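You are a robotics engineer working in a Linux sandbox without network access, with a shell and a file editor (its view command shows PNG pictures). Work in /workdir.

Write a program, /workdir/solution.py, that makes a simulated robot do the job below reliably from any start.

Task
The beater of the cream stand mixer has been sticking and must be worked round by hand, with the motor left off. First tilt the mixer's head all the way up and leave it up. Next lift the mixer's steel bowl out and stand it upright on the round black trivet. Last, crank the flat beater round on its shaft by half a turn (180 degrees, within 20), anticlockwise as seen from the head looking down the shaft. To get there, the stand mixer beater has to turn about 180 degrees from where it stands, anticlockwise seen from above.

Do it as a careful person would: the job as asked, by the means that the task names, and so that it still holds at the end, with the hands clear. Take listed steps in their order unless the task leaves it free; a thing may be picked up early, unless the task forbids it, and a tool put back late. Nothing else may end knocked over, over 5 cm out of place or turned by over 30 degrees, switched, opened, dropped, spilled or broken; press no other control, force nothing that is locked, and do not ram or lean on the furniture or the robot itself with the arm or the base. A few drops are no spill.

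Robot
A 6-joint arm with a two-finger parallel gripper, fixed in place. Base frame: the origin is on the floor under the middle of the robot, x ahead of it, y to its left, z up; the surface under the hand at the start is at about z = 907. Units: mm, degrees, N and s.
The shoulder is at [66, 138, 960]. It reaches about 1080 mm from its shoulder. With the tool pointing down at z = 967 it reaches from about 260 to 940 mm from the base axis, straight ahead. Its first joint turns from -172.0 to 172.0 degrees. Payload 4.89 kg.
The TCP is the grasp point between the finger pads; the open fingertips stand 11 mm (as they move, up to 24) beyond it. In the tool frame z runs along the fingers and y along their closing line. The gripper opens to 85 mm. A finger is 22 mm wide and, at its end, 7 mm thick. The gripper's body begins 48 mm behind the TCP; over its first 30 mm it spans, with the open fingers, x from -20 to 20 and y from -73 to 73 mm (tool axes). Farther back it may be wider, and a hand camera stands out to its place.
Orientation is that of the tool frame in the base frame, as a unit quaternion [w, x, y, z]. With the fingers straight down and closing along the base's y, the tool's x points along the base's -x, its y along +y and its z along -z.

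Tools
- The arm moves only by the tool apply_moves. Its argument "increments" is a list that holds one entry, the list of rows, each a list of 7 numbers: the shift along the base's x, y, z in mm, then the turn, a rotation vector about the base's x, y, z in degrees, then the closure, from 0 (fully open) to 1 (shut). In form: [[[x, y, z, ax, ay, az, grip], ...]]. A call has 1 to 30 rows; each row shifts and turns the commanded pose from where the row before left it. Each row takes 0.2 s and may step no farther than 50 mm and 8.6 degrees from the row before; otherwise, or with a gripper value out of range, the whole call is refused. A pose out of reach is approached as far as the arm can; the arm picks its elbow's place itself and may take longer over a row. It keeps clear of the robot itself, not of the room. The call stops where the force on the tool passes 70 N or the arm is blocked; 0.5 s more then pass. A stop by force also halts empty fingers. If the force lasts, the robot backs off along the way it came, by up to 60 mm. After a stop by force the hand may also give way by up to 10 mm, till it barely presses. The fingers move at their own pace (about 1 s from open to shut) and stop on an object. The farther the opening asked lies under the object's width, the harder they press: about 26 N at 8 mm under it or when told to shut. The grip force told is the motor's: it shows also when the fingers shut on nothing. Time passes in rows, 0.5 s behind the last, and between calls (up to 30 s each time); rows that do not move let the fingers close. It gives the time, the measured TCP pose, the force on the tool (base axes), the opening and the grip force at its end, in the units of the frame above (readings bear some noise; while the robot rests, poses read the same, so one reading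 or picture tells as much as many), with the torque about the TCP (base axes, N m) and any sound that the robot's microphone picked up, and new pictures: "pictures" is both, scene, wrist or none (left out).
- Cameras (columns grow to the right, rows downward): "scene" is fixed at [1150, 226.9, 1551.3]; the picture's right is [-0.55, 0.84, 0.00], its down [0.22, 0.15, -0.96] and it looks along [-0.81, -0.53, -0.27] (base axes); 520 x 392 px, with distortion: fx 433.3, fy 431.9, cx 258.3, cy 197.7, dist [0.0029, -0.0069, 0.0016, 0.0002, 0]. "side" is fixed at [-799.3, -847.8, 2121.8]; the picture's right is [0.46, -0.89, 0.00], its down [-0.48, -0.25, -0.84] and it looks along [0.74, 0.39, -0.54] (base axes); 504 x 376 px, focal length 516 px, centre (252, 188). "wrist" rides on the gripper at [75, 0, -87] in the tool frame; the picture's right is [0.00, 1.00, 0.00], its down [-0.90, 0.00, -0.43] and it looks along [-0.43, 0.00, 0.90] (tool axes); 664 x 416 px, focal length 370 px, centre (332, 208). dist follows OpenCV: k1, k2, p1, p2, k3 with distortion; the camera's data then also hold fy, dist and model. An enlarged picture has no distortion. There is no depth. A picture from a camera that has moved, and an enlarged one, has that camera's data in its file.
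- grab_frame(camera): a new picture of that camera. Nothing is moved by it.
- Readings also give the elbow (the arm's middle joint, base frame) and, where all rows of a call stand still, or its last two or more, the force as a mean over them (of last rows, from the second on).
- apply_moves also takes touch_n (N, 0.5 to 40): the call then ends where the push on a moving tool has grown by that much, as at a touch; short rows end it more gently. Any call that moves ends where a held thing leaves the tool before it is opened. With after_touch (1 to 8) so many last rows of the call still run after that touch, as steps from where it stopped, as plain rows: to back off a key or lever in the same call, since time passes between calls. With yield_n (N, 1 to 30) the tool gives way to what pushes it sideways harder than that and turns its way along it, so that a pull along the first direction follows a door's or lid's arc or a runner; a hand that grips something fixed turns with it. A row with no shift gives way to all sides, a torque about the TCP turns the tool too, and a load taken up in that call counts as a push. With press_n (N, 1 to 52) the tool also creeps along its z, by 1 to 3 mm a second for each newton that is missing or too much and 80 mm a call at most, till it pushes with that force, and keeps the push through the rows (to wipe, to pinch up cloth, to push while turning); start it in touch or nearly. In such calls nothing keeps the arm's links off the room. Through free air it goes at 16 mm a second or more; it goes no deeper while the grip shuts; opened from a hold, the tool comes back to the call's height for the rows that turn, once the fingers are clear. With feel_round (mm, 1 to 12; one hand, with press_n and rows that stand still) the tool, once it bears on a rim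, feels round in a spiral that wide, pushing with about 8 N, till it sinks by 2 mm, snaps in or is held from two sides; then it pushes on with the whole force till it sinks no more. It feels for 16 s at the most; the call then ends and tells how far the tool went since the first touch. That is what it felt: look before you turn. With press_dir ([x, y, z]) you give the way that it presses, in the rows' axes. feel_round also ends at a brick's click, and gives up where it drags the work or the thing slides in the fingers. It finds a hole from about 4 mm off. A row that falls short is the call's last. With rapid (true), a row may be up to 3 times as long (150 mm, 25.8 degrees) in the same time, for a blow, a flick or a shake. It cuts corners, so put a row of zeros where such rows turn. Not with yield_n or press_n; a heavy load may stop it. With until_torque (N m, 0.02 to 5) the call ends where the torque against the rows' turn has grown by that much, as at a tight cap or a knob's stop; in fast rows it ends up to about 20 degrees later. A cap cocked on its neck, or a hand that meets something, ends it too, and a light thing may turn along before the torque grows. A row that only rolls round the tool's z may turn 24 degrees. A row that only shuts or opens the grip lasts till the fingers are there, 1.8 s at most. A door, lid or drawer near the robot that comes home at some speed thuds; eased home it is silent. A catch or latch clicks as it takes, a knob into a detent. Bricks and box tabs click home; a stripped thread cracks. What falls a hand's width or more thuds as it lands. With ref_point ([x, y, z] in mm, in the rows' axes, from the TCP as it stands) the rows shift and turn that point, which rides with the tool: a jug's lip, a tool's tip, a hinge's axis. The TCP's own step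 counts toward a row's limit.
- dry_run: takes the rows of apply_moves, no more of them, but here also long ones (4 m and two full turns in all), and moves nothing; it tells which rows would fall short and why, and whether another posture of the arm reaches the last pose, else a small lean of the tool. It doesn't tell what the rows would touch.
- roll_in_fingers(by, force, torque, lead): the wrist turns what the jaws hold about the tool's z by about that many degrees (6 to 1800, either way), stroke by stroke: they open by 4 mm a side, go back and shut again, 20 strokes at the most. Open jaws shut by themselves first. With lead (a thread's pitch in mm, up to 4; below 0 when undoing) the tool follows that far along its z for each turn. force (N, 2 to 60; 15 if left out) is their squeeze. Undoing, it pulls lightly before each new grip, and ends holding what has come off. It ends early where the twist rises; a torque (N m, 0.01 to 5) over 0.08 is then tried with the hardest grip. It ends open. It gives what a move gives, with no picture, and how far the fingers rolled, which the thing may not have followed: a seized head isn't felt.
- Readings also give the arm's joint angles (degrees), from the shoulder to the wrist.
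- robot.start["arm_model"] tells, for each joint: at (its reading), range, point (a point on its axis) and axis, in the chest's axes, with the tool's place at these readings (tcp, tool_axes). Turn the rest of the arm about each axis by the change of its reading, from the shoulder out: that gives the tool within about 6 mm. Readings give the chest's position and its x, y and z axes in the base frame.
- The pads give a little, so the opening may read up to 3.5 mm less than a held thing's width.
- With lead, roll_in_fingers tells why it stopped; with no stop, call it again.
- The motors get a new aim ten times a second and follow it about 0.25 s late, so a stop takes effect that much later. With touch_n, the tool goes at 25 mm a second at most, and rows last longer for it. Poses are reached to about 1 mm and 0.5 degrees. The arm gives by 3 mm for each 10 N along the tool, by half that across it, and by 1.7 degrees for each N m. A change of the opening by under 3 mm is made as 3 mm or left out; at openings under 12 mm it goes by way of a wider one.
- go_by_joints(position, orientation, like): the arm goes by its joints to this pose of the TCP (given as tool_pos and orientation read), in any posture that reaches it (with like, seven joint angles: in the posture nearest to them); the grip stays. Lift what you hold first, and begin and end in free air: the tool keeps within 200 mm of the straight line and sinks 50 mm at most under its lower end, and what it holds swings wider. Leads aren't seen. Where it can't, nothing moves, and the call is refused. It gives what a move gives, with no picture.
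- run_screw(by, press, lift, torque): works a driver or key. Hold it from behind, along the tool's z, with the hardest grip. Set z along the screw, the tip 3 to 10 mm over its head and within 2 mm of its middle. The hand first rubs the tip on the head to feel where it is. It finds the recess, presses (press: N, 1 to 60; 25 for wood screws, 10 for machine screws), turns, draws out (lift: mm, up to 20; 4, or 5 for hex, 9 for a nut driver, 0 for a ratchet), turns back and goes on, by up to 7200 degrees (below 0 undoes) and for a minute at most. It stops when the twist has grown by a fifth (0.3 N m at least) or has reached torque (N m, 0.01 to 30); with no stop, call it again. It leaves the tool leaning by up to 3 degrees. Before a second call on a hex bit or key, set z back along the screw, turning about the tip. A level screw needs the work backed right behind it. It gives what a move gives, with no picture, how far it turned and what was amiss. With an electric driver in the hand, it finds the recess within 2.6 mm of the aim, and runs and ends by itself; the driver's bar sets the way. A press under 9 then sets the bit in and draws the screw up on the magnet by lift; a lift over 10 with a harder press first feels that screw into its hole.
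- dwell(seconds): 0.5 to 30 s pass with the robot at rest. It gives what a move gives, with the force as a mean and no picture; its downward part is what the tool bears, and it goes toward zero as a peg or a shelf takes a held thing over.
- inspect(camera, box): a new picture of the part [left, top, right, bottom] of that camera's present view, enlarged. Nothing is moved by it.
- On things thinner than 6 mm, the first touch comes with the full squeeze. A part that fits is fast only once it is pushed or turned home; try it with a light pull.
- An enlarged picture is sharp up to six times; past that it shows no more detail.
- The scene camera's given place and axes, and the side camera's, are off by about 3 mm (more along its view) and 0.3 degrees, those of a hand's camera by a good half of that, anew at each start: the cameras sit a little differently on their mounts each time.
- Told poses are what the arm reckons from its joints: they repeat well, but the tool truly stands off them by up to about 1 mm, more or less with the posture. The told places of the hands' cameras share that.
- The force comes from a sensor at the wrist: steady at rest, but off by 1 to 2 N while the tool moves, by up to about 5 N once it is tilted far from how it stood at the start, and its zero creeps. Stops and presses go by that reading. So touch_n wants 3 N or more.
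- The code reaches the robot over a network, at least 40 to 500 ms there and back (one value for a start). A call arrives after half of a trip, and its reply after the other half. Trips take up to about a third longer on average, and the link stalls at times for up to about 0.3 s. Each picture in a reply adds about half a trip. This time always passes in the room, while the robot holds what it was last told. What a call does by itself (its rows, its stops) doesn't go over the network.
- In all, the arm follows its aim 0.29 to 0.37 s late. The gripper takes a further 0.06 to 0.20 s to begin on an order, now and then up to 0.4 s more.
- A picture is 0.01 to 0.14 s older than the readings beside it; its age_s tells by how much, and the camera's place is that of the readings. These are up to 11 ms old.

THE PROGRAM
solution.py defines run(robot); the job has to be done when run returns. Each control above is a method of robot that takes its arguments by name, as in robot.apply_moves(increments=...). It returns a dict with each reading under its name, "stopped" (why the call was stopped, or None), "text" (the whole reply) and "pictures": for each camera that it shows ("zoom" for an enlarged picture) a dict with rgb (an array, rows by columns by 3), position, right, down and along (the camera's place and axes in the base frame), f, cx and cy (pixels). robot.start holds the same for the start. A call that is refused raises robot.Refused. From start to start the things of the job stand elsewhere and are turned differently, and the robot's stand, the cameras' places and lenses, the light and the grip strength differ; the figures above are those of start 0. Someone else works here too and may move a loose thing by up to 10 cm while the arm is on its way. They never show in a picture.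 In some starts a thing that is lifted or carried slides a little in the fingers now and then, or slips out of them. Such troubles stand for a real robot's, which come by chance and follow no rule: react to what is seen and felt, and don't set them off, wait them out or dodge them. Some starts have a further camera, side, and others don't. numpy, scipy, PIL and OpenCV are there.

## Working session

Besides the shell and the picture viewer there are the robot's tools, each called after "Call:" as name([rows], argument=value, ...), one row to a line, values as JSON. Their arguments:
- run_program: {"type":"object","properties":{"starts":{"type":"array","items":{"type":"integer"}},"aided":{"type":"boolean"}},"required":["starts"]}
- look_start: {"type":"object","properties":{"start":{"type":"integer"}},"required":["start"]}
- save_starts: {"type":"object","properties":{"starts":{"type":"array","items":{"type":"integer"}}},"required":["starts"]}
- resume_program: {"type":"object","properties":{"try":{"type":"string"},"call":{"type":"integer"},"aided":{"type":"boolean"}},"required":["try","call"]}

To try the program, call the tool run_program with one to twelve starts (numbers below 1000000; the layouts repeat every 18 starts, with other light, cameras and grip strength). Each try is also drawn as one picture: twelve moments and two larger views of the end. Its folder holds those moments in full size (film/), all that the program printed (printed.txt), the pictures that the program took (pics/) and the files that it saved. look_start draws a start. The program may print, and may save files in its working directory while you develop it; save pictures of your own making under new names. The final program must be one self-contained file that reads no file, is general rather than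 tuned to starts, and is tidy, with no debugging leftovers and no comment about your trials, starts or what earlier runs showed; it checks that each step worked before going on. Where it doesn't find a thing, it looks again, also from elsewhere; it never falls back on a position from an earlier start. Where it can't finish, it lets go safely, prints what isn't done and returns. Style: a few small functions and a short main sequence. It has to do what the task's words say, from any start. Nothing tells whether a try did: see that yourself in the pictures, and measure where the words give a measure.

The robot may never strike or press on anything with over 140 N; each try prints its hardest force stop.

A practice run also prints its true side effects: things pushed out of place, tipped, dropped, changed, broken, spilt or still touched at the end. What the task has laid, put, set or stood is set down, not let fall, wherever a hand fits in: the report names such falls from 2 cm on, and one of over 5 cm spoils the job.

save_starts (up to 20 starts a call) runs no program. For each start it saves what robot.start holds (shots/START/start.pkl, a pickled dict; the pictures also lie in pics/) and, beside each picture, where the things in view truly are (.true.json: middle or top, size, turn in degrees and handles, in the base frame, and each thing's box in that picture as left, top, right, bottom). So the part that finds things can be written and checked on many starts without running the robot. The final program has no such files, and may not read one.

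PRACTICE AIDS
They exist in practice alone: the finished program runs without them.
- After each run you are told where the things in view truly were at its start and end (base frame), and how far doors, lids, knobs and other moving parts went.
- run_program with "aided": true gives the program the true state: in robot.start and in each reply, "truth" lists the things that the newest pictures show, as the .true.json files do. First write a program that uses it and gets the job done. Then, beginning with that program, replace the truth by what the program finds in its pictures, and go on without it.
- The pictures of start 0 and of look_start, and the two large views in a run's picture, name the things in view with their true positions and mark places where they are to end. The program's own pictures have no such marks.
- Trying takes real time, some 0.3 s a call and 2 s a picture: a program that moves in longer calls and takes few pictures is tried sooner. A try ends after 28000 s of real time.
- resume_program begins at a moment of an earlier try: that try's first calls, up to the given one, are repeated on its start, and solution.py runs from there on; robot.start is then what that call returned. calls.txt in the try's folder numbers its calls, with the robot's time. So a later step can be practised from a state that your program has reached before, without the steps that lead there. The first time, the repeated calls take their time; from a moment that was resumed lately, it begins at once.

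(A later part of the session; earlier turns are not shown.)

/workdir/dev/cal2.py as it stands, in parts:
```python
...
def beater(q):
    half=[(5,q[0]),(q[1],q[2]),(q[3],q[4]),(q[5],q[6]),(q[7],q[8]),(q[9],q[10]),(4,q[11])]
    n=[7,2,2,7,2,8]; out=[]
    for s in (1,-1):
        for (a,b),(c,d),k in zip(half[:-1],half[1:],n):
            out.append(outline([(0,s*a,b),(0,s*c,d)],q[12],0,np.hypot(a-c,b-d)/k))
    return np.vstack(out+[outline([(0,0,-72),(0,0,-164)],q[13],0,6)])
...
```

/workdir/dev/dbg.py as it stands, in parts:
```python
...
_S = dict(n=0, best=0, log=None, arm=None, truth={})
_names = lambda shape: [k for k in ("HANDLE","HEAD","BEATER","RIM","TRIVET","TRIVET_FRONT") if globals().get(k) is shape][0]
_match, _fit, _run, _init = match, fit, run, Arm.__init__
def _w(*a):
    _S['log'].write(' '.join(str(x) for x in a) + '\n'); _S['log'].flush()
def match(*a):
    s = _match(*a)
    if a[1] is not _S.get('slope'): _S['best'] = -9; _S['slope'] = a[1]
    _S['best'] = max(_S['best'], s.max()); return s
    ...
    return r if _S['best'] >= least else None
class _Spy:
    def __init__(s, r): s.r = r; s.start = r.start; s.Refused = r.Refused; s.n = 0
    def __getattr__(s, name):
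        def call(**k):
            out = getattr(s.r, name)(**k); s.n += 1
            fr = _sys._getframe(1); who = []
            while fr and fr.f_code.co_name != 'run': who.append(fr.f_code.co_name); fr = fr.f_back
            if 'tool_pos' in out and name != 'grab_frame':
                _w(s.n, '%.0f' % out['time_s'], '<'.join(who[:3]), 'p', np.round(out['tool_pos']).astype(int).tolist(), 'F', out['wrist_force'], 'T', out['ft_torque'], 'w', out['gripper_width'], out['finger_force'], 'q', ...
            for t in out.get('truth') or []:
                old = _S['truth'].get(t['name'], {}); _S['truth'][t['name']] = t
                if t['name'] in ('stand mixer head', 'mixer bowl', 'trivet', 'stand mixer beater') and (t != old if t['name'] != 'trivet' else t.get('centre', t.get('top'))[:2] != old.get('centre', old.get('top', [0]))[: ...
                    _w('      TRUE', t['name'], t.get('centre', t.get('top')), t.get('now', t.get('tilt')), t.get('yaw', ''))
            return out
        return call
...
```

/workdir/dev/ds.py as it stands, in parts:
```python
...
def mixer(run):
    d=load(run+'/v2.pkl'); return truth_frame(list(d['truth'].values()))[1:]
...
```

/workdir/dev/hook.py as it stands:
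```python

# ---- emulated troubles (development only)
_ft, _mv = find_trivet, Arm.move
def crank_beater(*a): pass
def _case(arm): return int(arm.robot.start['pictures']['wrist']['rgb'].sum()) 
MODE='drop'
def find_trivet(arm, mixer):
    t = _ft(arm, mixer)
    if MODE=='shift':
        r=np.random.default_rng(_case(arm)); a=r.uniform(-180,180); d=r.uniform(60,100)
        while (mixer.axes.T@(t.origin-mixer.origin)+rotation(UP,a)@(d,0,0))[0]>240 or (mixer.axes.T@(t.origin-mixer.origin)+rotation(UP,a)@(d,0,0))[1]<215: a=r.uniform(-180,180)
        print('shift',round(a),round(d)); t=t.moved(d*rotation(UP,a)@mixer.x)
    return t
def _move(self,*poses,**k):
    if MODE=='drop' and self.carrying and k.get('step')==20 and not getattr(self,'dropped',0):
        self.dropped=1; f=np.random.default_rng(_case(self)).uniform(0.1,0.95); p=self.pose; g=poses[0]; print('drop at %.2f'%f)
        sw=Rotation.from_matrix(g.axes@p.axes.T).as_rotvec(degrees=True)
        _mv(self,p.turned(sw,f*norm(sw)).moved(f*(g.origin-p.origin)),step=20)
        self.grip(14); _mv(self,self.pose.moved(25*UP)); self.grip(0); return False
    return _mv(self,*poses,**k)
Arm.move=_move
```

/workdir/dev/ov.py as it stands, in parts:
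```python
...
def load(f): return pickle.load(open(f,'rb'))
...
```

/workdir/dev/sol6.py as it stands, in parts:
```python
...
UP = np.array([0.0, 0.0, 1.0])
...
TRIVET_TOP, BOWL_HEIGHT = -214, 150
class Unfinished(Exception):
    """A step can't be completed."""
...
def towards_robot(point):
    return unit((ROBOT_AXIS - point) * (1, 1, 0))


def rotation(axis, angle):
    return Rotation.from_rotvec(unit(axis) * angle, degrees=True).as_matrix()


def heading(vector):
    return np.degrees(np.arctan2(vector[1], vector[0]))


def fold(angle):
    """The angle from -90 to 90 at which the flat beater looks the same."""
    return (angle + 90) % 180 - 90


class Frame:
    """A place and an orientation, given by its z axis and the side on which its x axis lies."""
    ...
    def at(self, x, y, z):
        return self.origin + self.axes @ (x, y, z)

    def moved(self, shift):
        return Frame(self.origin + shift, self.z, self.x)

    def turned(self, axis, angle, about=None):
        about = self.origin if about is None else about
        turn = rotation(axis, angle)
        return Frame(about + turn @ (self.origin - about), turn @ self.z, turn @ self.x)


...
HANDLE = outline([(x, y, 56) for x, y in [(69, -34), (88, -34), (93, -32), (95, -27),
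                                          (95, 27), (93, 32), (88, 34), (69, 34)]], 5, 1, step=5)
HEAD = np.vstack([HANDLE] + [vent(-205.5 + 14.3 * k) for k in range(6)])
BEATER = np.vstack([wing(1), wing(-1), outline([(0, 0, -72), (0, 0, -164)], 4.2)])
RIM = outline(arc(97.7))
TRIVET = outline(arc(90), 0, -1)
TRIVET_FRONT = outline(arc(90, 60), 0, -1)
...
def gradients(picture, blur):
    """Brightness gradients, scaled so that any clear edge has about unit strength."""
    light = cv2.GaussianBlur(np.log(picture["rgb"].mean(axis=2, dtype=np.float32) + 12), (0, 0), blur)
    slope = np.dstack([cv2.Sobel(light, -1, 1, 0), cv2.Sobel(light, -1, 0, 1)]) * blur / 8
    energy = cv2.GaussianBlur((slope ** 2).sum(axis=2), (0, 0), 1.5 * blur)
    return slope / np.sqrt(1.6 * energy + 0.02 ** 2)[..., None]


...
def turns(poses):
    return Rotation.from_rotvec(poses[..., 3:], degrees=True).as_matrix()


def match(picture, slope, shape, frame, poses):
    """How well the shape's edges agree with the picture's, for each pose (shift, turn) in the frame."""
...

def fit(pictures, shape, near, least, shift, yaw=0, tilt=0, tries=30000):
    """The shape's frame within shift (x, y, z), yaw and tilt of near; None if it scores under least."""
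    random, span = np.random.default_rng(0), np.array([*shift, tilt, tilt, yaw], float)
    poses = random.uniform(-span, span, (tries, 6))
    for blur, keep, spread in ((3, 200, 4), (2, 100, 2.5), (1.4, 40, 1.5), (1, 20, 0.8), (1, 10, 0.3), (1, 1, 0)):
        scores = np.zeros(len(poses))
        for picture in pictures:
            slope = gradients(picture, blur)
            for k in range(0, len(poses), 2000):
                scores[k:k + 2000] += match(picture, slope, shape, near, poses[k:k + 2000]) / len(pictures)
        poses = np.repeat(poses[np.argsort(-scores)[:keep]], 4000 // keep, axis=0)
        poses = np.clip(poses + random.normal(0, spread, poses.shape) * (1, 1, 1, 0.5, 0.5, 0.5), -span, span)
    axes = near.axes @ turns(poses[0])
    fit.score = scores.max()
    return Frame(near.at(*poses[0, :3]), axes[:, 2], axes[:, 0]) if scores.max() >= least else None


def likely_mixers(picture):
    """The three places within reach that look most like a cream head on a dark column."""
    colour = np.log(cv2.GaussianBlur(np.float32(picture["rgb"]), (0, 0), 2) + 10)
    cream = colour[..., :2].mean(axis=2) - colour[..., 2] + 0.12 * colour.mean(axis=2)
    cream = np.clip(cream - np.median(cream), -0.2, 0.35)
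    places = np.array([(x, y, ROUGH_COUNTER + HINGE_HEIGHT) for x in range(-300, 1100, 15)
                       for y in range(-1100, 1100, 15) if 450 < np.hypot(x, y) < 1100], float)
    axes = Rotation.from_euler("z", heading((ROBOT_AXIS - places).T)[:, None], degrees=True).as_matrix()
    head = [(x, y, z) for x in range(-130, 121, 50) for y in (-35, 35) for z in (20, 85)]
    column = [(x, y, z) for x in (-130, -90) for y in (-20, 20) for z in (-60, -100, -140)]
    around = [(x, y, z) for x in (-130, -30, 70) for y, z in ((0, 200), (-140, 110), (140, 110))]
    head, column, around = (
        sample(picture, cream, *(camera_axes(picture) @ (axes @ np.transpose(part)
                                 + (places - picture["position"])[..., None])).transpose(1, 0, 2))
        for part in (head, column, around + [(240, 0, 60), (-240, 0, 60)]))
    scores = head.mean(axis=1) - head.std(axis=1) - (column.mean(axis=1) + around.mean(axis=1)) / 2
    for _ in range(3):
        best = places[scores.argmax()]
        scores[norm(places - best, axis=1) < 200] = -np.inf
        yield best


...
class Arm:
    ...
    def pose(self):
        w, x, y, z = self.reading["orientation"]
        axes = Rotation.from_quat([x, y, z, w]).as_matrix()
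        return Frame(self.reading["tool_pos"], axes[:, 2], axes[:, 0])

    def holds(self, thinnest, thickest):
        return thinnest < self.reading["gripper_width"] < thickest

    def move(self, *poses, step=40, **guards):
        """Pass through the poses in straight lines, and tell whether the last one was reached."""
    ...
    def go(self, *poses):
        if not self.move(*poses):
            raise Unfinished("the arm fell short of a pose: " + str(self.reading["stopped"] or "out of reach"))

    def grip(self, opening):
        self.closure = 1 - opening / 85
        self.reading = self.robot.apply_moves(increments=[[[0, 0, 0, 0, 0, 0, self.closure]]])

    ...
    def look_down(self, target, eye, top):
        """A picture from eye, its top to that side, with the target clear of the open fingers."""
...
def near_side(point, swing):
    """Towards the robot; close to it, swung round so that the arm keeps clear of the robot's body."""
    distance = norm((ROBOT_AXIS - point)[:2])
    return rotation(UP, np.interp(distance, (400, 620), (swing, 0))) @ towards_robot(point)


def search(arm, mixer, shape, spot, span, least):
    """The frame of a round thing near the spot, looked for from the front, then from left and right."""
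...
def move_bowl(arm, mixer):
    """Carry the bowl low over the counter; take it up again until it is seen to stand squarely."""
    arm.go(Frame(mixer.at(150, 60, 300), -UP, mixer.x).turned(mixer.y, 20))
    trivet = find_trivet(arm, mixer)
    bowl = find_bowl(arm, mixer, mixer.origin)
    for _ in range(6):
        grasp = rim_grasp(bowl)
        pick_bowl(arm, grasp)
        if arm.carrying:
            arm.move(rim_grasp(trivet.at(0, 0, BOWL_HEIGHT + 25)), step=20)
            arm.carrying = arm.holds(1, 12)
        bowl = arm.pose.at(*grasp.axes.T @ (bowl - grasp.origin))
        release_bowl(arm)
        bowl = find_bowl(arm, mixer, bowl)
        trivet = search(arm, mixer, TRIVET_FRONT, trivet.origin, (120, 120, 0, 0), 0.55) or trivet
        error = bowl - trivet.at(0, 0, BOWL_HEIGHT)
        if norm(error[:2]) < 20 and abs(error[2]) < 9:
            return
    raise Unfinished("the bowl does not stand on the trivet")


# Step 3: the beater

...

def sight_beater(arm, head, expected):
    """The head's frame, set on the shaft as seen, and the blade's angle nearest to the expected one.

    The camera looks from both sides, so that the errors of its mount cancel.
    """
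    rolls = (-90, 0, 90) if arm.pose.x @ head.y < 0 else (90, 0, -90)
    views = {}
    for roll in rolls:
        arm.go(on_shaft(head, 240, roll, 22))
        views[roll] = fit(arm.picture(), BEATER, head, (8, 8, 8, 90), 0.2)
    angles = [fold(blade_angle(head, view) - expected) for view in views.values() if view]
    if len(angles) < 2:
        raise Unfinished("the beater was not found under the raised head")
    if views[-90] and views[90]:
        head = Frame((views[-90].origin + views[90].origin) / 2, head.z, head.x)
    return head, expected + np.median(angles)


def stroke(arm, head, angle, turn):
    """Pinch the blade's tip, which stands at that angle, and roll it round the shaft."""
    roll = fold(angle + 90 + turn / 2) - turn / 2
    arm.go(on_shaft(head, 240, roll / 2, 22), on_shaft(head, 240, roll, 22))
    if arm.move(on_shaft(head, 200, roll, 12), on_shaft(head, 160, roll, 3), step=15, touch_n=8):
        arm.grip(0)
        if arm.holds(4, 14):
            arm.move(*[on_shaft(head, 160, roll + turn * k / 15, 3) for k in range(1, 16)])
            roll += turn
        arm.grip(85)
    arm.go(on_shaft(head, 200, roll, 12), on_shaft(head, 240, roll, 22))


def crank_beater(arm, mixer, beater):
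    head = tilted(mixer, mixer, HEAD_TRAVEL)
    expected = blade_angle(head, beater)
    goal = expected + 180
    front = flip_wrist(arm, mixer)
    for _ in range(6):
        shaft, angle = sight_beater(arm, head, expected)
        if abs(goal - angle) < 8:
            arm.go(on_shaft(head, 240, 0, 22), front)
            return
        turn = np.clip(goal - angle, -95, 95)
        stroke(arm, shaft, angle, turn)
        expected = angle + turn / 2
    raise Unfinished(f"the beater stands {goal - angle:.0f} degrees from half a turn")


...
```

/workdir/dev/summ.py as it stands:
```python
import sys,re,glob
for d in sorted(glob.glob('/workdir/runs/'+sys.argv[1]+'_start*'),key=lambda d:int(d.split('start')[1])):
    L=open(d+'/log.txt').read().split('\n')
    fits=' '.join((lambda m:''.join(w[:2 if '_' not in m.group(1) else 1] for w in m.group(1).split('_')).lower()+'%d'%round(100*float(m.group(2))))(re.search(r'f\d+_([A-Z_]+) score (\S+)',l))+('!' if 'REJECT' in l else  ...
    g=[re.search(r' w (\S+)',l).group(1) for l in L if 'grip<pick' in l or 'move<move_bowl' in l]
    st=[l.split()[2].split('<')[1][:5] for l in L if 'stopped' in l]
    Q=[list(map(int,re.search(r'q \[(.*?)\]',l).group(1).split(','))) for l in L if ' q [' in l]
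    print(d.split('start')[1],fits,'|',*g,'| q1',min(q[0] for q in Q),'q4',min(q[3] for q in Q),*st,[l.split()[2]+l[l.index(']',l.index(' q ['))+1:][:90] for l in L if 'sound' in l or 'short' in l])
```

View /workdir/t.png

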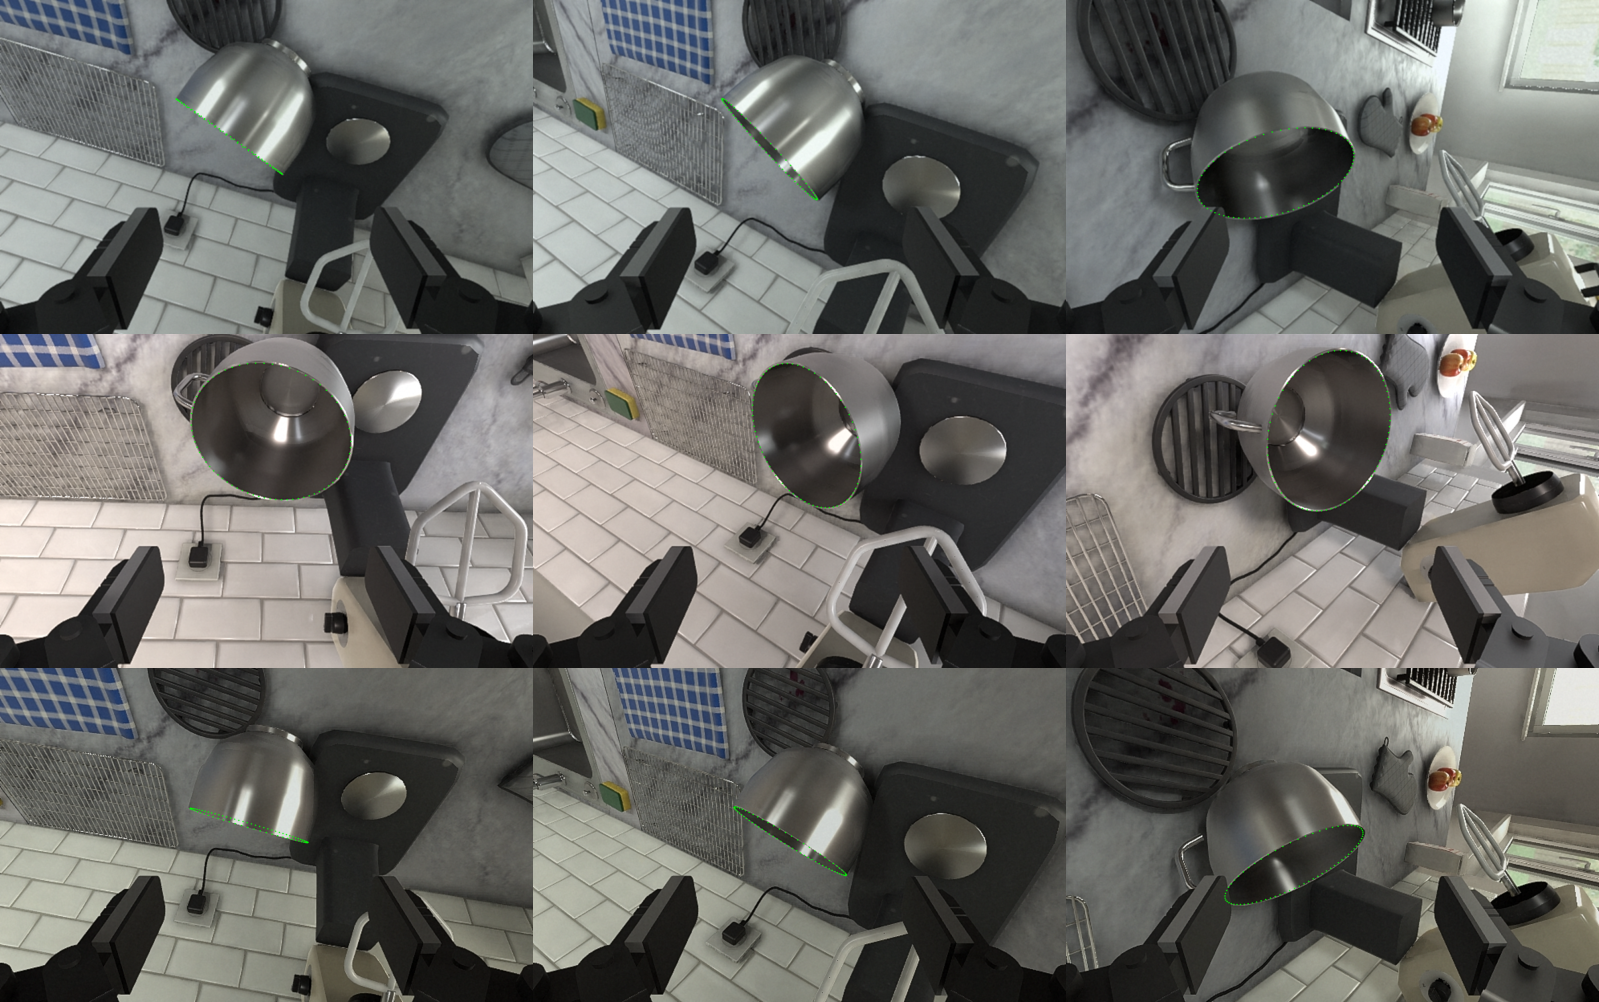

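```bash
cd /workdir/dev; cat > tilt2.py <<'E'
import glob,pickle,time,numpy as np,sol6
from sol6 import *
from multiprocessing import Pool
rng0=np.random.default_rng
def job(a):
    s,tries,seed,dz=a
    ds=[pickle.load(open(glob.glob(f'../runs/024_start{s}/f{n:02d}_*.pkl')[0],'rb')) for n in (7,8,9)]
    o,A=ds[0]['near']; near=Frame(o+dz*UP,UP,A[:,0]); pics=[d['pic'] for d in ds]
    np.random.default_rng=lambda _:rng0(seed)
    r=fit(pics,RIM,near,0,(150,150,40),tilt=50,tries=tries); return '%.2f'%fit.score
cv2.setNumThreads(1)
with Pool(4) as p:
  for s in (301,305):
    for tries in (300000,1000000):
        print(s,tries,*p.map(job,[(s,tries,k,-10) for k in range(12)]))
E
OMP_NUM_THREADS=1 timeout 550 python3 tilt2.py; nproc
```

```text
301 300000 0.35 0.35 0.35 0.35 0.35 0.42 0.52 0.52 0.52 0.35 0.52 0.35
301 1000000 0.52 0.35 0.35 0.35 0.52 0.52 0.35 0.52 0.44 0.52 0.52 0.43
305 300000 0.47 0.46 0.33 0.36 0.35 0.47 0.35 0.47 0.35 0.47 0.33 0.35
305 1000000 0.38 0.47 0.47 0.45 0.47 0.47 0.35 0.47 0.47 0.47 0.47 0.46
2
```

```bash
cd /workdir/dev; python3 - <<'E'
s=open('sol6.py').read()
s=s.replace('''        scores = np.zeros(len(poses))
        for picture in pictures:
            slope = gradients(picture, blur)
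            for k in range(0, len(poses), 2000):
                scores[k:k + 2000] += match(picture, slope, shape, near, poses[k:k + 2000]) / len(pictures)
''','''        scores = np.ones(len(poses))
        for picture in pictures:
            slope = gradients(picture, blur)
            for k in range(0, len(poses), 2000):
                score = match(picture, slope, shape, near, poses[k:k + 2000])
                scores[k:k + 2000] *= np.maximum(score, 0) ** (1 / len(pictures))
''')
open('sol6.py','w').write(s)
E
sed -i 's/Pool(4)/Pool(2)/; s/range(12)/range(10)/' tilt2.py; OMP_NUM_THREADS=1 timeout 570 python3 tilt2.py
```

```text
301 300000 0.45 0.49 0.35 0.35 0.51 0.35 0.52 0.51 0.51 0.34
301 1000000 0.51 0.35 0.35 0.35 0.45 0.51 0.35 0.52 0.35 0.51
305 300000 0.40 0.42 0.35 0.42 0.33 0.43 0.35 0.41 0.36 0.43
305 1000000 0.35 0.34 0.33 0.39 0.35 0.43 0.35 0.42 0.43 0.43
```

```bash
cd /workdir/dev; python3 - <<'E'
s=open('sol6.py').read()
s=s.replace('''        scores = np.ones(len(poses))
        for picture in pictures:
            slope = gradients(picture, blur)
            for k in range(0, len(poses), 2000):
                score = match(picture, slope, shape, near, poses[k:k + 2000])
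                scores[k:k + 2000] *= np.maximum(score, 0) ** (1 / len(pictures))
        poses = np.repeat(poses[np.argsort(-scores)[:keep]], 4000 // keep, axis=0)
''','''        scores = np.zeros(len(poses))
        for picture in pictures:
            slope = gradients(picture, blur)
            for k in range(0, len(poses), 2000):
                scores[k:k + 2000] += match(picture, slope, shape, near, poses[k:k + 2000]) / len(pictures)
        keep = max(1, int(keep * tries))
        poses = np.repeat(poses[np.argsort(-scores)[:keep]], COPIES, axis=0)
''').replace("((3, 200, 4), (2, 100, 2.5), (1.4, 40, 1.5), (1, 20, 0.8), (1, 10, 0.3), (1, 1, 0))","STAGES")
s+='''
COPIES=30
STAGES=((3, .01, 4), (2, .005, 2.5), (1.4, .002, 1.5), (1, .001, 0.8), (1, .0005, 0.3), (1, 0, 0))
'''
open('sol6.py','w').write(s)
E
sed -i 's/(300000,1000000)/(200000,500000)/' tilt2.py; time OMP_NUM_THREADS=1 timeout 570 python3 tilt2.py
```

```text
301 200000 0.49 0.43 0.41 0.35 0.42 0.42 0.51 0.52 0.52 0.50
301 500000 0.41 0.49 0.45 0.48 0.51 0.52 0.52 0.52 0.50 0.52
305 200000 0.40 0.46 0.33 0.47 0.35 0.33 0.35 0.44 0.46 0.34
305 500000 0.47 0.46 0.42 0.46 0.37 0.47 0.35 0.47 0.46 0.46
real	1m22.801s
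user	2m17.840s
sys	0m0.559s
```

```bash
cd /workdir/dev; python3 - <<'E'
s=open('sol6.py').read()
a=s.index('def fit('); b=s.index('def likely_mixers')
s=s[:a]+'''def fit(pictures, shape, near, least, shift, yaw=0, tilt=0, tries=30000):
    """The shape's frame within shift (x, y, z), yaw and tilt of near; None if it scores under least.

    Random poses are tried, then the best are varied less and less on ever sharper pictures.
    """
    random, span = np.random.default_rng(0), np.array([*shift, tilt, tilt, yaw], float)
    poses = random.uniform(-span, span, (tries, 6))
    for stage in range(11):
        slopes = [gradients(picture, max(1, 3 * 0.85 ** stage)) for picture in pictures]
        scores = np.concatenate([
            np.mean([match(*view, shape, near, batch) for view in zip(pictures, slopes)], axis=0)
            for batch in np.array_split(poses, len(poses) // 2000)])
        best = poses[np.argsort(-scores)[:100 + int(tries / 100 * 0.7 ** stage)]]
        spread = 5 * 0.72 ** stage * np.array([1, 1, 1, 0.5, 0.5, 0.5])
        poses = np.clip(random.normal(np.repeat(best, 25, axis=0), spread), -span, span)
    axes = near.axes @ turns(best[0])
    fit.score = scores.max()
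    return Frame(near.at(*best[0, :3]), axes[:, 2], axes[:, 0]) if scores.max() >= least else None


'''+s[b:s.index('\nCOPIES=')]
open('sol6.py','w').write(s)
E
time OMP_NUM_THREADS=1 timeout 570 python3 tilt2.py
cat > reg.py <<'E'
import glob,pickle,time,sys,numpy as np
from sol6 import *
from collections import defaultdict
R=defaultdict(list)
for f in sorted(glob.glob('../runs/020_start*/f*.pkl')):
    d=pickle.load(open(f,'rb')); o,A=d['near']; near=Frame(o,A[:,2],A[:,0]); sp=d['span']; n=f.split('/')[-1][4:-4]
    tries={150:300000 if n=='HEAD' else 60000,110:100000,7:4000,300:60000,120:60000}.get(sp[0],30000)
    t=time.time(); r=fit([d['pic']],d['shape'],near,0,sp[:3],yaw=sp[3],tries=tries)
    R[n,sp[0]].append((fit.score-d['score'],norm(r.origin-d['got'][0]),abs(fold(heading(d['got'][1].T@r.x))),time.time()-t))
for k,v in R.items(): v=np.array(v); print(k,len(v),'dscore',v[:,0].min().round(3),v[:,0].max().round(3),'dpos',v[:,1].max().round(1),'dyaw',v[:,2].max().round(1),'t',v[:,3].mean().round(2))
E
python3 reg.py
```

```text
301 200000 0.52 0.52 0.42 0.35 0.52 0.52 0.52 0.52 0.52 0.52
301 500000 0.52 0.52 0.52 0.41 0.52 0.52 0.52 0.52 0.52 0.52
305 200000 0.47 0.46 0.47 0.47 0.43 0.47 0.35 0.47 0.47 0.35
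305 500000 0.47 0.47 0.47 0.47 0.47 0.47 0.47 0.47 0.47 0.47
('HEAD', 150) 12 dscore -0.001 0.001 dpos 0.2 dyaw 0.1 t 1.68
('HEAD', 110) 12 dscore -0.002 0.003 dpos 0.2 dyaw 0.1 t 0.67
('HANDLE', 7) 12 dscore -0.001 0.0 dpos 1.1 dyaw 0.0 t 0.17
('BEATER', 10) 12 dscore -0.001 0.001 dpos 0.6 dyaw 0.3 t 0.44
('TRIVET', 300) 12 dscore -0.0 0.0 dpos 0.1 dyaw 0.0 t 0.42
('RIM', 150) 24 dscore -0.001 0.001 dpos 0.3 dyaw 0.0 t 0.41
('TRIVET_FRONT', 120) 14 dscore -0.0 0.001 dpos 0.1 dyaw 0.0 t 0.25
('BEATER', 8) 108 dscore -0.021 0.002 dpos 22.3 dyaw 2.0 t 0.45
real	1m49.047s
user	3m0.030s
sys	0m0.967s
```

```bash
cd /workdir/dev; cat > reg2.py <<'E'
import glob,pickle,time,sys,numpy as np
from sol6 import *
for f in sorted(glob.glob('../runs/020_start*/f*BEATER.pkl')):
    d=pickle.load(open(f,'rb')); o,A=d['near']; near=Frame(o,A[:,2],A[:,0]); sp=d['span']
    r=fit([d['pic']],d['shape'],near,0,sp[:3],yaw=sp[3])
    if norm(r.origin-d['got'][0])>1.5: print(f[8:],'%.3f %.3f'%(fit.score,d['score']),(A.T@(r.origin-o)).round(1),(A.T@(d['got'][0]-o)).round(1))
E
python3 reg2.py; grep -n "fit(\|search(" sol6.py
```

```text
020_start1012/f13_BEATER.pkl 0.355 0.376 [-7.3 -3.4 -5.2] [-3.5 -1.5  2.2]
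020_start1016/f15_BEATER.pkl 0.319 0.318 [ 8.  -2.8 -8. ] [-8.  -4.5  7.5]
153:def fit(pictures, shape, near, least, shift, yaw=0, tilt=0, tries=30000):
262:        mixer = fit(picture, HEAD, guess, (150, 150, 25, 45), 0.4, tries=300000)
265:            mixer = fit(picture, HEAD, mixer, (110, 110, 10, 20), 0.5, tries=100000)
276:    if not fit(arm.picture(), HANDLE, mixer, (7, 7, 4, 0), 0.4, tries=4000):
302:                beater = fit(arm.picture(), BEATER, head, (10, 10, 10, 90), 0.45)
317:def search(arm, mixer, shape, spot, span, least):
322:        found = fit(picture, shape, Frame(spot, UP, eye - spot), span, least, tries=60000)
330:        trivet = search(arm, mixer, TRIVET, mixer.at(x, y, TRIVET_TOP), (300, 300, 0, 0), 0.5)
339:    bowl = search(arm, mixer, RIM, near, (150, 150, 35, 0), 0.5)
390:        trivet = search(arm, mixer, TRIVET_FRONT, trivet.origin, (120, 120, 0, 0), 0.55) or trivet
430:        views[roll] = fit(arm.picture(), BEATER, head, (8, 8, 8, 90), 0.2)
```

```bash
cd /workdir/dev; python3 - <<'E'
import glob,re,numpy as np
for d in sorted(glob.glob('../runs/020_start*')+glob.glob('../runs/019_start*')):
    L=[l for l in open(d+'/log.txt') if 'BEATER' in l][1:]
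    o=np.array([np.array(re.search(r'off \[(.*?)\]',l).group(1).split(),float) for l in L]); y=[float(re.search(r'yaw (\S+)',l).group(1)) for l in L]
    if len(L)==9: print(d[-13:],*[((o[k]+o[k+2])/2).round(1) for k in (0,3,6)],np.round(y).astype(int).tolist())
E
grep -E "stroke" ../runs/020_start1016/log.txt | sed -E 's/ q \[[^]]*\]//' | cut -c1-140
```

```text
019_start1000 [2.  1.1 3.1] [2.3 1.  2.6] [2.2 1.2 2.8] [0, 0, 0, -85, -84, -84, 2, 1, 1]
019_start1002 [-0.9  2.   4.1] [-0.2  2.   1. ] [-0.9  1.8  3.7] [0, 0, 0, -85, -85, -85, 0, 0, -1]
019_start1005 [-1.6 -1.4  1.5] [-1.5 -2.   0.8] [-1.6 -1.8  1.5] [0, 0, 0, -85, -85, -85, 0, -1, -1]
019_start1008 [ 0.6 -3.   5. ] [ 0.9 -3.4  3. ] [ 0.4 -3.   5.4] [0, 0, 0, -86, -85, -85, 1, 0, 0]
019_start1012 [ 0.6 -1.   0.2] [ 1.  -1.3 -1.9] [ 0.5 -1.3  0.2] [0, 0, 1, -85, -86, -85, 0, 0, 0]
019_start1013 [-1.6 -1.5 -2.8] [-1.2 -1.6 -4.4] [-1.6 -1.  -3.3] [0, 0, 0, -85, -85, -85, 0, 0, 0]
019_start1014 [-1.2  2.1 -1.6] [-0.8  2.6 -2.8] [-1.3  2.  -1.4] [0, 0, 0, -85, -85, -85, 0, -1, -1]
019_start1015 [4.5 0.6 8. ] [4.6 0.2 5.4] [4.2 0.4 8. ] [0, 0, 0, -82, -82, -82, 4, 4, 4]
019_start1016 [-0.2 -1.  -0.4] [-0.1 -1.8 -0. ] [-0.4 -1.2 -0.6] [0, 0, 0, -85, -85, -84, 0, 0, 0]
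019_start1017 [-0.3  2.4  2.2] [0.  2.2 0.7] [-0.4  2.4  2.6] [0, 0, 1, -84, -84, -84, 1, 1, 1]
019_start1018 [-1.1 -0.4 -0.8] [-0.9 -0.4 -1.6] [-1.2 -0.7 -0.6] [0, 0, 0, -85, -85, -84, -1, -1, -1]
019_start1019 [-1.9 -1.5 -0.8] [-1.4 -2.2 -2.6] [-2.  -1.6 -0.4] [1, 0, 0, -85, -85, -85, 0, -1, -1]
020_start1012 [ 1.  -1.2  0. ] [ 1. -1. -2.] [ 0.8 -0.8  0.1] [0, 0, 1, -85, -84, -84, 0, 0, 0]
020_start1016 [ 0.  -1.2  0.3] [ 0.1 -1.8 -0.1] [ 0.  -0.8 -0.2] [0, 0, 0, -85, -86, -85, 0, 0, -1]
020_start1019 [-1.5 -1.6 -1. ] [-1.  -1.8 -2.8] [-1.6 -1.6 -0.6] [0, 0, 1, -85, -85, -84, 0, 0, 0]
020_start1020 [-0.1  2.   5. ] [0.2 1.5 1.2] [-0.2  2.   4.2] [1, 0, 0, -84, -84, -84, 1, 1, 0]
020_start1021 [-2.2 -0.1 -2.4] [-1.7 -0.4 -2.7] [-2.2  0.  -2.8] [0, 0, 1, -85, -84, -84, 0, -1, -1]
020_start1022 [-2.9 -1.2 -2.4] [-2.4 -1.6 -3. ] [-3.  -0.9 -2.8] [0, 0, 0, -85, -86, -85, -2, -2, -2]
020_start1023 [-0.4  1.8  2.2] [ 0.   1.4 -0.6] [-0.6  1.6  2.2] [0, 0, 0, -85, -84, -84, 0, 0, 0]
020_start1024 [ 0.6 -0.1  1.4] [ 0.8 -0.2  0.6] [0.6 0.1 0.2] [0, 0, 0, -86, -86, -86, -1, -1, -2]
020_start1025 [-0.6  1.5  0.8] [ 0.   1.4 -1.4] [-0.7  1.6  1.4] [0, 0, 0, -85, -85, -85, 0, -1, -1]
020_start1026 [0.  2.3 2.4] [0.3 2.4 1. ] [0.1 2.2 2.2] [0, 0, 0, -86, -85, -85, -1, -1, -1]
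020_start1027 [ 0.3 -2.7  6.8] [ 0.8 -2.4  2.8] [ 0.2 -2.6  5.8] [0, 0, 0, -84, -84, -84, 0, 0, 0]
020_start1028 [-2.6 -0.4 -1.9] [-2.2 -1.1 -2.5] [-2.5 -0.9 -1.4] [0, 0, 0, -84, -84, -84, 0, 0, -1]
48 102 move<go<stroke p [574, -219, 1147] F [-1.5, 4.3, 1.5] T [0.42, 0.24, -0.14] w 85.2 0.0  
49 106 move<stroke<crank_beater p [613, -267, 1199] F [-2.2, 4.0, 2.0] T [0.61, 0.38, -0.04] w 85.2 0.1  
50 108 grip<stroke<crank_beater p [613, -267, 1199] F [-2.1, 5.1, 2.7] T [0.08, -0.03, -0.03] w 9.3 29.7  
51 112 move<stroke<crank_beater p [613, -266, 1199] F [-1.8, 4.1, 5.5] T [0.6, -0.04, -0.44] w 8.4 29.5  
52 115 grip<stroke<crank_beater p [613, -266, 1198] F [-1.9, 4.7, 1.9] T [0.65, 0.36, -0.14] w 85.2 0.1  
53 117 move<go<stroke p [573, -219, 1147] F [-2.0, 4.5, 1.6] T [0.44, 0.25, -0.1] w 85.2 0.1  
60 134 move<go<stroke p [574, -218, 1147] F [-1.7, 4.0, 1.8] T [0.47, 0.29, -0.11] w 85.2 0.2  
61 138 move<stroke<crank_beater p [613, -266, 1199] F [-2.3, 4.7, 1.9] T [0.69, 0.39, -0.1] w 85.2 0.0  
62 141 grip<stroke<crank_beater p [613, -266, 1199] F [-3.4, 4.3, 2.2] T [0.64, 0.38, -0.08] w 8.1 30.0  
63 145 move<stroke<crank_beater p [614, -265, 1199] F [-2.0, 2.0, 1.8] T [-0.33, -0.04, 0.26] w 9.3 30.0  
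64 147 grip<stroke<crank_beater p [613, -265, 1199] F [-2.1, 4.0, 1.9] T [0.6, 0.38, -0.03] w 85.2 0.0  
65 149 move<go<stroke p [573, -218, 1147] F [-1.3, 4.7, 1.7] T [0.47, 0.24, -0.2] w 85.2 0.1  
```

```bash
cd /workdir/dev; grep FIT ../runs/019_start1015/log.txt | cut -c1-120 | head -12; python3 - <<'E'
import glob,re,pickle,numpy as np
L=pickle.load(open('layouts.pkl','rb')); E=[]
for d in sorted(glob.glob('../runs/020_start*')+glob.glob('../runs/019_start*')+glob.glob('../runs/015_start*')):
    s=int(d.split('start')[1]); t,pv,A=L[s%18]; sh=pv+205*A[:,0]
    l=[l for l in open(d+'/log.txt') if '_HEAD' in l][-1]
    p=np.array(re.search(r'at \[(.*?)\]',l).group(1).split(),float); h=float(re.search(r'head (\S+)',l).group(1))
    E.append([*(A.T@(p-sh)),h-np.degrees(np.arctan2(A[1,0],A[0,0]))])
    if s in (1015,1027,1008): print(s,np.round(E[-1],1))
E=np.array(E); print(E.mean(0).round(1),E.std(0).round(1),np.abs(E).max(0).round(1))
E
```

```text
   FIT f01_HEAD score 0.84  at [ 650.  -213.8 1135.8] off [ -0.4 -34.7  -2.2] yaw -15.7 head 141.2
   FIT f02_HEAD score 0.88  at [ 649.4 -215.2 1136.3] off [-0.5  1.4  0.5] yaw -0.1 head 141.1
   FIT f03_HANDLE score 0.86  at [ 650.3 -215.7 1140.3] off [-1.  -0.2  4. ] yaw 0.0 head 141.1
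   FIT f04_BEATER score 0.91  at [ 705.9 -260.5 1295.4] off [ 2.1 -0.2  0.7] yaw -1.1 head 139.3
   FIT f05_TRIVET score 0.99  at [ 327.  -350.1  922.3] off [66.1 17.5  0. ] yaw 0.0 head 141.1
   FIT f06_RIM score 0.89  at [ 648.2 -213.8 1094.3] off [ 1.9 -0.2 22. ] yaw 0.0 head 141.1
   FIT f07_RIM score 0.98  at [ 325.2 -352.7 1072.4] off [0.2 2.8 0.1] yaw 0.0 head 141.1
   FIT f08_TRIVET_PART score 0.86  at [ 325.2 -351.3  922.3] off [0.7 2.1 0. ] yaw -34.5 head 106.5
   FIT f09_BEATER score 0.43  at [ 708.4 -264.2 1301.6] off [4.1 1.1 8. ] yaw 0.0 head 141.1
   FIT f10_BEATER score 0.54  at [ 707.1 -261.9 1299.7] off [4.3 0.1 4.8] yaw 0.0 head 141.1
   FIT f11_BEATER score 0.47  at [ 708.7 -263.1 1302.2] off [4.9 0.  8. ] yaw 0.4 head 141.7
   FIT f12_BEATER score 0.51  at [ 707.5 -261.8 1300.7] off [ 4.9 -0.2  5.7] yaw -82.3 head 56.0
1008 [ 0.3  2.4 -2.9 -0.2]
1008 [ 0.3  2.4 -2.9 -0.2]
1015 [-3.5 -0.2 -6.7  0. ]
1027 [ 0.8  2.6 -3.6  0.1]
[ 0.3  0.3 -0.2 -0. ] [1.7 1.5 2.2 0.2] [3.8 3.  6.7 0.3]
```

```bash
cd /workdir/dev; cat clr.py | head -40; cat > reg3.py <<'E'
import glob,pickle,time,sys,numpy as np
from sol6 import *
out=[]
for f in sorted(glob.glob('../runs/020_start*/f*RIM.pkl')):
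    d=pickle.load(open(f,'rb')); o,A=d['near']; near=Frame(o,A[:,2],A[:,0])
    r=fit([d['pic']],RIM,near,0,(150,150,35),tilt=20,tries=200000)
    out.append([fit.score-d['score'],norm(r.origin-d['got'][0]),r.origin[2]-d['got'][0][2],np.degrees(np.arccos(r.z[2]))])
out=np.array(out); print(out.min(0).round(2),out.max(0).round(2))
for f in sorted(glob.glob('../runs/024_start30[0145]/f*RIM.pkl')):
    d=pickle.load(open(f,'rb')); o,A=d['near']; near=Frame(o,A[:,2],A[:,0])
    r=fit([d['pic']],RIM,near,0,(150,150,35),tilt=20,tries=200000); b=d['truth']['mixer bowl']
    print(f[17:24],'%.2f'%fit.score,r.origin.round(),'tilt %.0f'%np.degrees(np.arccos(r.z[2])),'true',b['tilt'],end=' | ')
E
python3 reg3.py
```

```text
from base import *
from scipy.spatial import cKDTree
def box(x0,x1,y0,y1,z0,z1,st=6):
    g=np.stack(np.meshgrid(*[np.linspace(a,b,max(2,int(abs(b-a)/st)+1)) for a,b in((x0,x1),(y0,y1),(z0,z1))]),-1).reshape(-1,3); return g
def cyl(r,z0,z1):
    t=np.linspace(0,6.283,30); return np.array([[r*np.cos(a),r*np.sin(a),z] for a in t for z in np.linspace(z0,z1,25)])
def gripper(w):
    h=w/2
    return np.vstack([box(-11,11,-h-8,h+8,-15,24),box(-14,14,-h-22,h+22,-40,-15),box(-20,20,-58-h*.35,58+h*.35,-90,-45),cyl(41,-290,-90),box(-60,-38,-16,16,-122,-78),box(62,102,-20,20,-118,-80)])
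half=np.array([(0,-57),(45,-61),(57,-70),(60,-86),(57,-133),(50,-148),(8,-178),(0,-181)],float)
pr=np.vstack([np.linspace(a,b,6) for a,b in zip(half[:-1],half[1:])])
t=np.linspace(0,6.283,60)
B=np.array([[205+r*np.cos(a),r*np.sin(a),s] for r,s in pr for a in t])
HD=np.vstack([box(-30,275,-62,62,-5,115,10),cyl(43,-28,-5)+[205,0,0]])
Q=rot([0,1,0],-50)
tree=cKDTree(np.vstack([B,HD])@Q.T)
f,l=np.eye(3)[:2]
if __name__=='__main__':
  for phi in [0,20,40,50,60,70,75]:
    out=[]
    for tilt in [-45,-30,25,35,45,55]:
        r=f*np.cos(np.radians(phi))+l*np.sin(np.radians(phi)); tt=np.cross(r,UP)
        z=-UP*np.cos(np.radians(tilt))-tt*np.sin(np.radians(tilt))
        R=rot(np.cross(UP,r),3)@frame(z,tt*np.sign(tilt))
        g=np.array([205,0,-42])+r*98-UP*10
        d=[tree.query(p+gripper(w)@R.T)[0].min() for p,w in[(g,30),(g+UP*20,6),(g-R[:,2]*55,30),(g+UP*50,30)]]
        out.append('%d:'%tilt+'/'.join('%2d'%v for v in d))
    print(phi,'  '.join(out))
[-0.    0.08 -0.63  0.06] [0.03 1.   0.77 0.75]
300/f06 0.84 [ 621. -350. 1106.] tilt 0 true 0 | 300/f07 0.92 [ 431. -344. 1080.] tilt 8 true 7 | 300/f09 0.68 [ 444. -288. 1070.] tilt 21 true 21 | 300/f10 0.67 [ 444. -286. 1072.] tilt 23 true 21 | 300/f12 1.05 [ 444. -290. 1071.] tilt 17 true 16 | 300/f13 0.80 [ 443. -291. 1073.] tilt 13 true 16 | 300/f15 1.02 [ 444. -290. 1071.] tilt 16 true 15 | 300/f16 0.77 [ 443. -290. 1074.] tilt 11 true 15 | 300/f18 0.89 [ 430. -296. 1066.] tilt 1 true 0 | 300/f20 0.92 [ 302. -367. 1085.] tilt 0 true 0 | 301/f06 0.82 [ 677. -237. 1093.] tilt 0 true 0 | 301/f07 0.42 [ 487. -321. 1070.] tilt 23 true 45 | 301/f08 0.42 [ 501. -326. 1036.] tilt 28 true 45 | 301/f09 0.44 [ 474. -368. 1066.] tilt 26 true 45 | 304/f06 0.78 [ 703. -329. 1102.] tilt 1 true 0 | 304/f07 0.88 [ 558. -450. 1084.]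 tilt 13 true 14 | 304/f08 0.82 [ 557. -451. 1084.] tilt 13 true 14 | 304/f09 0.86 [ 557. -449. 1087.] tilt 13 true 14 | 305/f06 0.81 [ 697. -265. 1100.] tilt 1 true 0 | 305/f07 0.45 [ 476. -362. 1106.] tilt 18 true 44 | 305/f08 0.42 [ 503. -367. 1055.] tilt 10 true 44 | 305/f09 0.40 [ 510. -439. 1078.] tilt 21 true 44 | 
```

```bash
cd /workdir/dev; python3 clr.py | head -3; python3 - <<'E'
s=open('sol6.py').read()
s=s.replace("    fit.score = scores.max()\n","")
s=s.replace("fit(picture, HEAD, guess, (150, 150, 25, 45), 0.4, tries=300000)","fit([picture], HEAD, guess, 0.4, (150, 150, 25), yaw=45, tries=300000)")
s=s.replace("fit(picture, HEAD, mixer, (110, 110, 10, 20), 0.5, tries=100000)","fit([picture], HEAD, mixer, 0.5, (110, 110, 10), yaw=20, tries=100000)")
s=s.replace("fit(arm.picture(), HANDLE, mixer, (7, 7, 4, 0), 0.4, tries=4000)","fit([arm.picture()], HANDLE, mixer, 0.4, (7, 7, 7))")
s=s.replace("fit(arm.picture(), BEATER, head, (10, 10, 10, 90), 0.45)","fit([arm.picture()], BEATER, head, 0.45, (10, 10, 10), yaw=90)")
s=s.replace("fit(arm.picture(), BEATER, head, (8, 8, 8, 90), 0.2)","fit([arm.picture()], BEATER, head, 0.2, [leeway] * 3, yaw=90)")
s=s.replace("def sight_beater(arm, head, expected):","def sight_beater(arm, head, expected, leeway):")
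s=s.replace('''    for _ in range(6):
        shaft, angle = sight_beater(arm, head, expected)
''','''    for leeway in (12, 4, 4, 4, 4, 4):
        head, angle = sight_beater(arm, head, expected, leeway)
''').replace("stroke(arm, shaft, angle, turn)","stroke(arm, head, angle, turn)")
a=s.index('def search('); b=s.index('# Step 3: the beater')
s=s[:a]+'''def views(arm, mixer, spot):
    """Pictures of a spot, each taken when it is wanted: from the front, from the left, from the right."""
    front = spot + 250 * near_side(spot, -35) + (mixer.origin[2] + 230 - spot[2]) * UP
    for eye in (front, mixer.at(240, 20, 230), mixer.at(130, 480, 150)):
        yield arm.look_down(spot, eye, towards_robot(spot))


def find_trivet(arm, mixer):
    for x, y in ((130, 290), (200, 0), (130, -290)):
        guess = Frame(mixer.at(x, y, TRIVET_TOP), UP, mixer.x)
        for picture in views(arm, mixer, guess.origin):
            trivet = fit([picture], TRIVET, guess, 0.5, (300, 300, 0), tries=60000)
            if trivet:
                return trivet
    raise Unfinished("the trivet was not found")


def recheck_trivet(arm, mixer, trivet):
    """The trivet may have been moved; under the bowl only the edge that faces the camera shows."""
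    for picture in views(arm, mixer, trivet.origin):
        facing = Frame(trivet.origin, UP, picture["position"] - trivet.origin)
        seen = fit([picture], TRIVET_FRONT, facing, 0.55, (120, 120, 0))
        if seen:
            return seen
    return trivet


def find_bowl(arm, mixer, near):
    """The frame of the rim. It takes all three views to find a bowl that has tipped far over."""
    guess = Frame([*near[:2], mixer.origin[2] + TRIVET_TOP + BOWL_HEIGHT], UP, mixer.x)
    pictures = views(arm, mixer, guess.origin)
    front = next(pictures)
    bowl = (fit([front], RIM, guess, 0.6, (150, 150, 35), tilt=20, tries=200000)
            or fit([front, *pictures], RIM, guess, 0.39, (170, 170, 50), tilt=50, tries=1000000))
    if not bowl:
        raise Unfinished("the bowl was not found")
    return bowl


def rim_grasp(bowl, bearing, lean):
    """A pinch on the rim, with the hand leaning along it so that it fits under the beater."""
    rim = Frame(bowl.origin, bowl.z, rotation(UP, bearing) @ near_side(bowl.origin, 80))
    return Frame(rim.at(98, 0, -16), -rim.z, -rim.y).turned(rim.x, -lean).turned(rim.y, 4)


def way_out(grasp):
    clear = grasp.moved(-65 * grasp.z)
    return clear, clear.moved(60 * UP - 45 * grasp.y)


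def pick_bowl(arm, grasp, lift):
    arm.closure = 1 - 32 / 85
    if arm.move(*reversed(way_out(grasp))):
        arm.move(grasp, step=15, touch_n=6)
    if norm(arm.pose.origin - grasp.origin) < 10:
        arm.grip(0)
        if arm.holds(1, 12):
            arm.move(grasp.moved(8 * UP), grasp.moved(lift * UP - 10 * grasp.y), step=5)
            arm.carrying = arm.holds(1, 12)


def release_bowl(arm):
    """Lower a carried bowl until it stands; then open and draw the fingers out."""
    if arm.carrying:
        arm.move(arm.pose.moved(-80 * UP), step=5, touch_n=9)
        arm.carrying = False
    arm.grip(32)
    arm.move(*way_out(arm.pose))


def carry_bowl(arm, bowl, trivet, bearing):
    """Take the bowl, low over the counter, to the trivet. Returns the place where it was left."""
    right = np.cross(UP, towards_robot(bowl.origin))
    lean = 46 - max(0, np.degrees(np.arcsin(bowl.z @ right)))
    grasp = rim_grasp(bowl, bearing, lean)
    pick_bowl(arm, grasp, lift=18 + 40 * norm(bowl.z[:2]))
    place = bowl.origin
    if arm.carrying:
        arm.move(rim_grasp(trivet.moved((BOWL_HEIGHT + 25) * UP), bearing, lean), step=20)
        arm.carrying = arm.holds(1, 12)
        place = arm.pose.at(*grasp.axes.T @ (bowl.origin - grasp.origin))
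    release_bowl(arm)
    return place


def move_bowl(arm, mixer):
    """The bowl is taken up again, also at another point, until it is seen to stand on the trivet."""
    arm.go(Frame(mixer.at(150, 60, 300), -UP, mixer.x).turned(mixer.y, 20))
    trivet = find_trivet(arm, mixer)
    bowl = find_bowl(arm, mixer, mixer.origin)
    for bearing in (15, 15, -10, 15, -10, 15):
        bowl = find_bowl(arm, mixer, carry_bowl(arm, bowl, trivet, bearing))
        trivet = recheck_trivet(arm, mixer, trivet)
        error = bowl.origin - trivet.at(0, 0, BOWL_HEIGHT)
        if norm(error[:2]) < 20 and abs(error[2]) < 9 and norm(bowl.z[:2]) < 0.07:
            return
    raise Unfinished("the bowl does not stand on the trivet")


'''+s[b:]
open('sol.py','w').write(s)
d=open('dbg.py').read()
a=d.index('def match(*a)'); b=d.index('class _Spy')
d=d[:a]+'''def fit(pictures, shape, near, least, shift, **k):
    r = _fit(pictures, shape, near, -9, shift, **k); _S['n'] += 1; name = f"f{_S['n']:02d}_{_names(shape)}"
    sc = float(np.mean([match(p, gradients(p, 1), shape, r, np.zeros((1, 6)))[0] for p in pictures]))
    _w('   FIT', name, 'score %.2f' % sc, '' if sc >= least else 'REJECT', 'at', r.origin.round(1), 'off', (near.axes.T @ (r.origin - near.origin)).round(1), 'tilt %.0f' % np.degrees(np.arccos(min(1, r.z @ near.z))), 'yaw %.1f' % heading(near.axes.T @ r.x), 'head %.1f' % heading(r.x))
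    _pk.dump(dict(pic=pictures[0], pics=pictures, shape=shape, near=(near.origin, near.axes), got=(r.origin, r.axes), shift=shift, k=k, score=sc, truth=dict(_S['truth'])), open(name + '.pkl', 'wb'))
    return r if sc >= least else None
'''+d[b:]
open('dbg.py','w').write(d)
E
sed -i "s/'move<move_bowl' in l/'move<carry_bowl' in l/" summ.py; cat sol.py dbg.py hook.py > ../solution.py; python3 -c "import sol"
```

```text
0 -45:20/ 8/18/ 1  -30: 2/ 1/ 0/ 0  25: 1/ 1/ 1/ 0  35: 8/ 2/ 2/ 0  45:20/ 8/18/ 1  55:29/20/34/ 1
20 -45:21/ 9/22/ 0  -30: 5/ 2/ 1/ 0  25: 1/ 0/ 0/ 0  35: 5/ 1/ 1/ 0  45:18/ 6/18/ 0  55:24/17/35/ 0
40 -45:24/13/27/ 1  -30: 4/ 1/ 2/ 0  25: 1/ 0/ 1/ 0  35: 1/ 0/ 0/ 0  45:11/ 0/12/ 0  55:27/10/29/ 0
```

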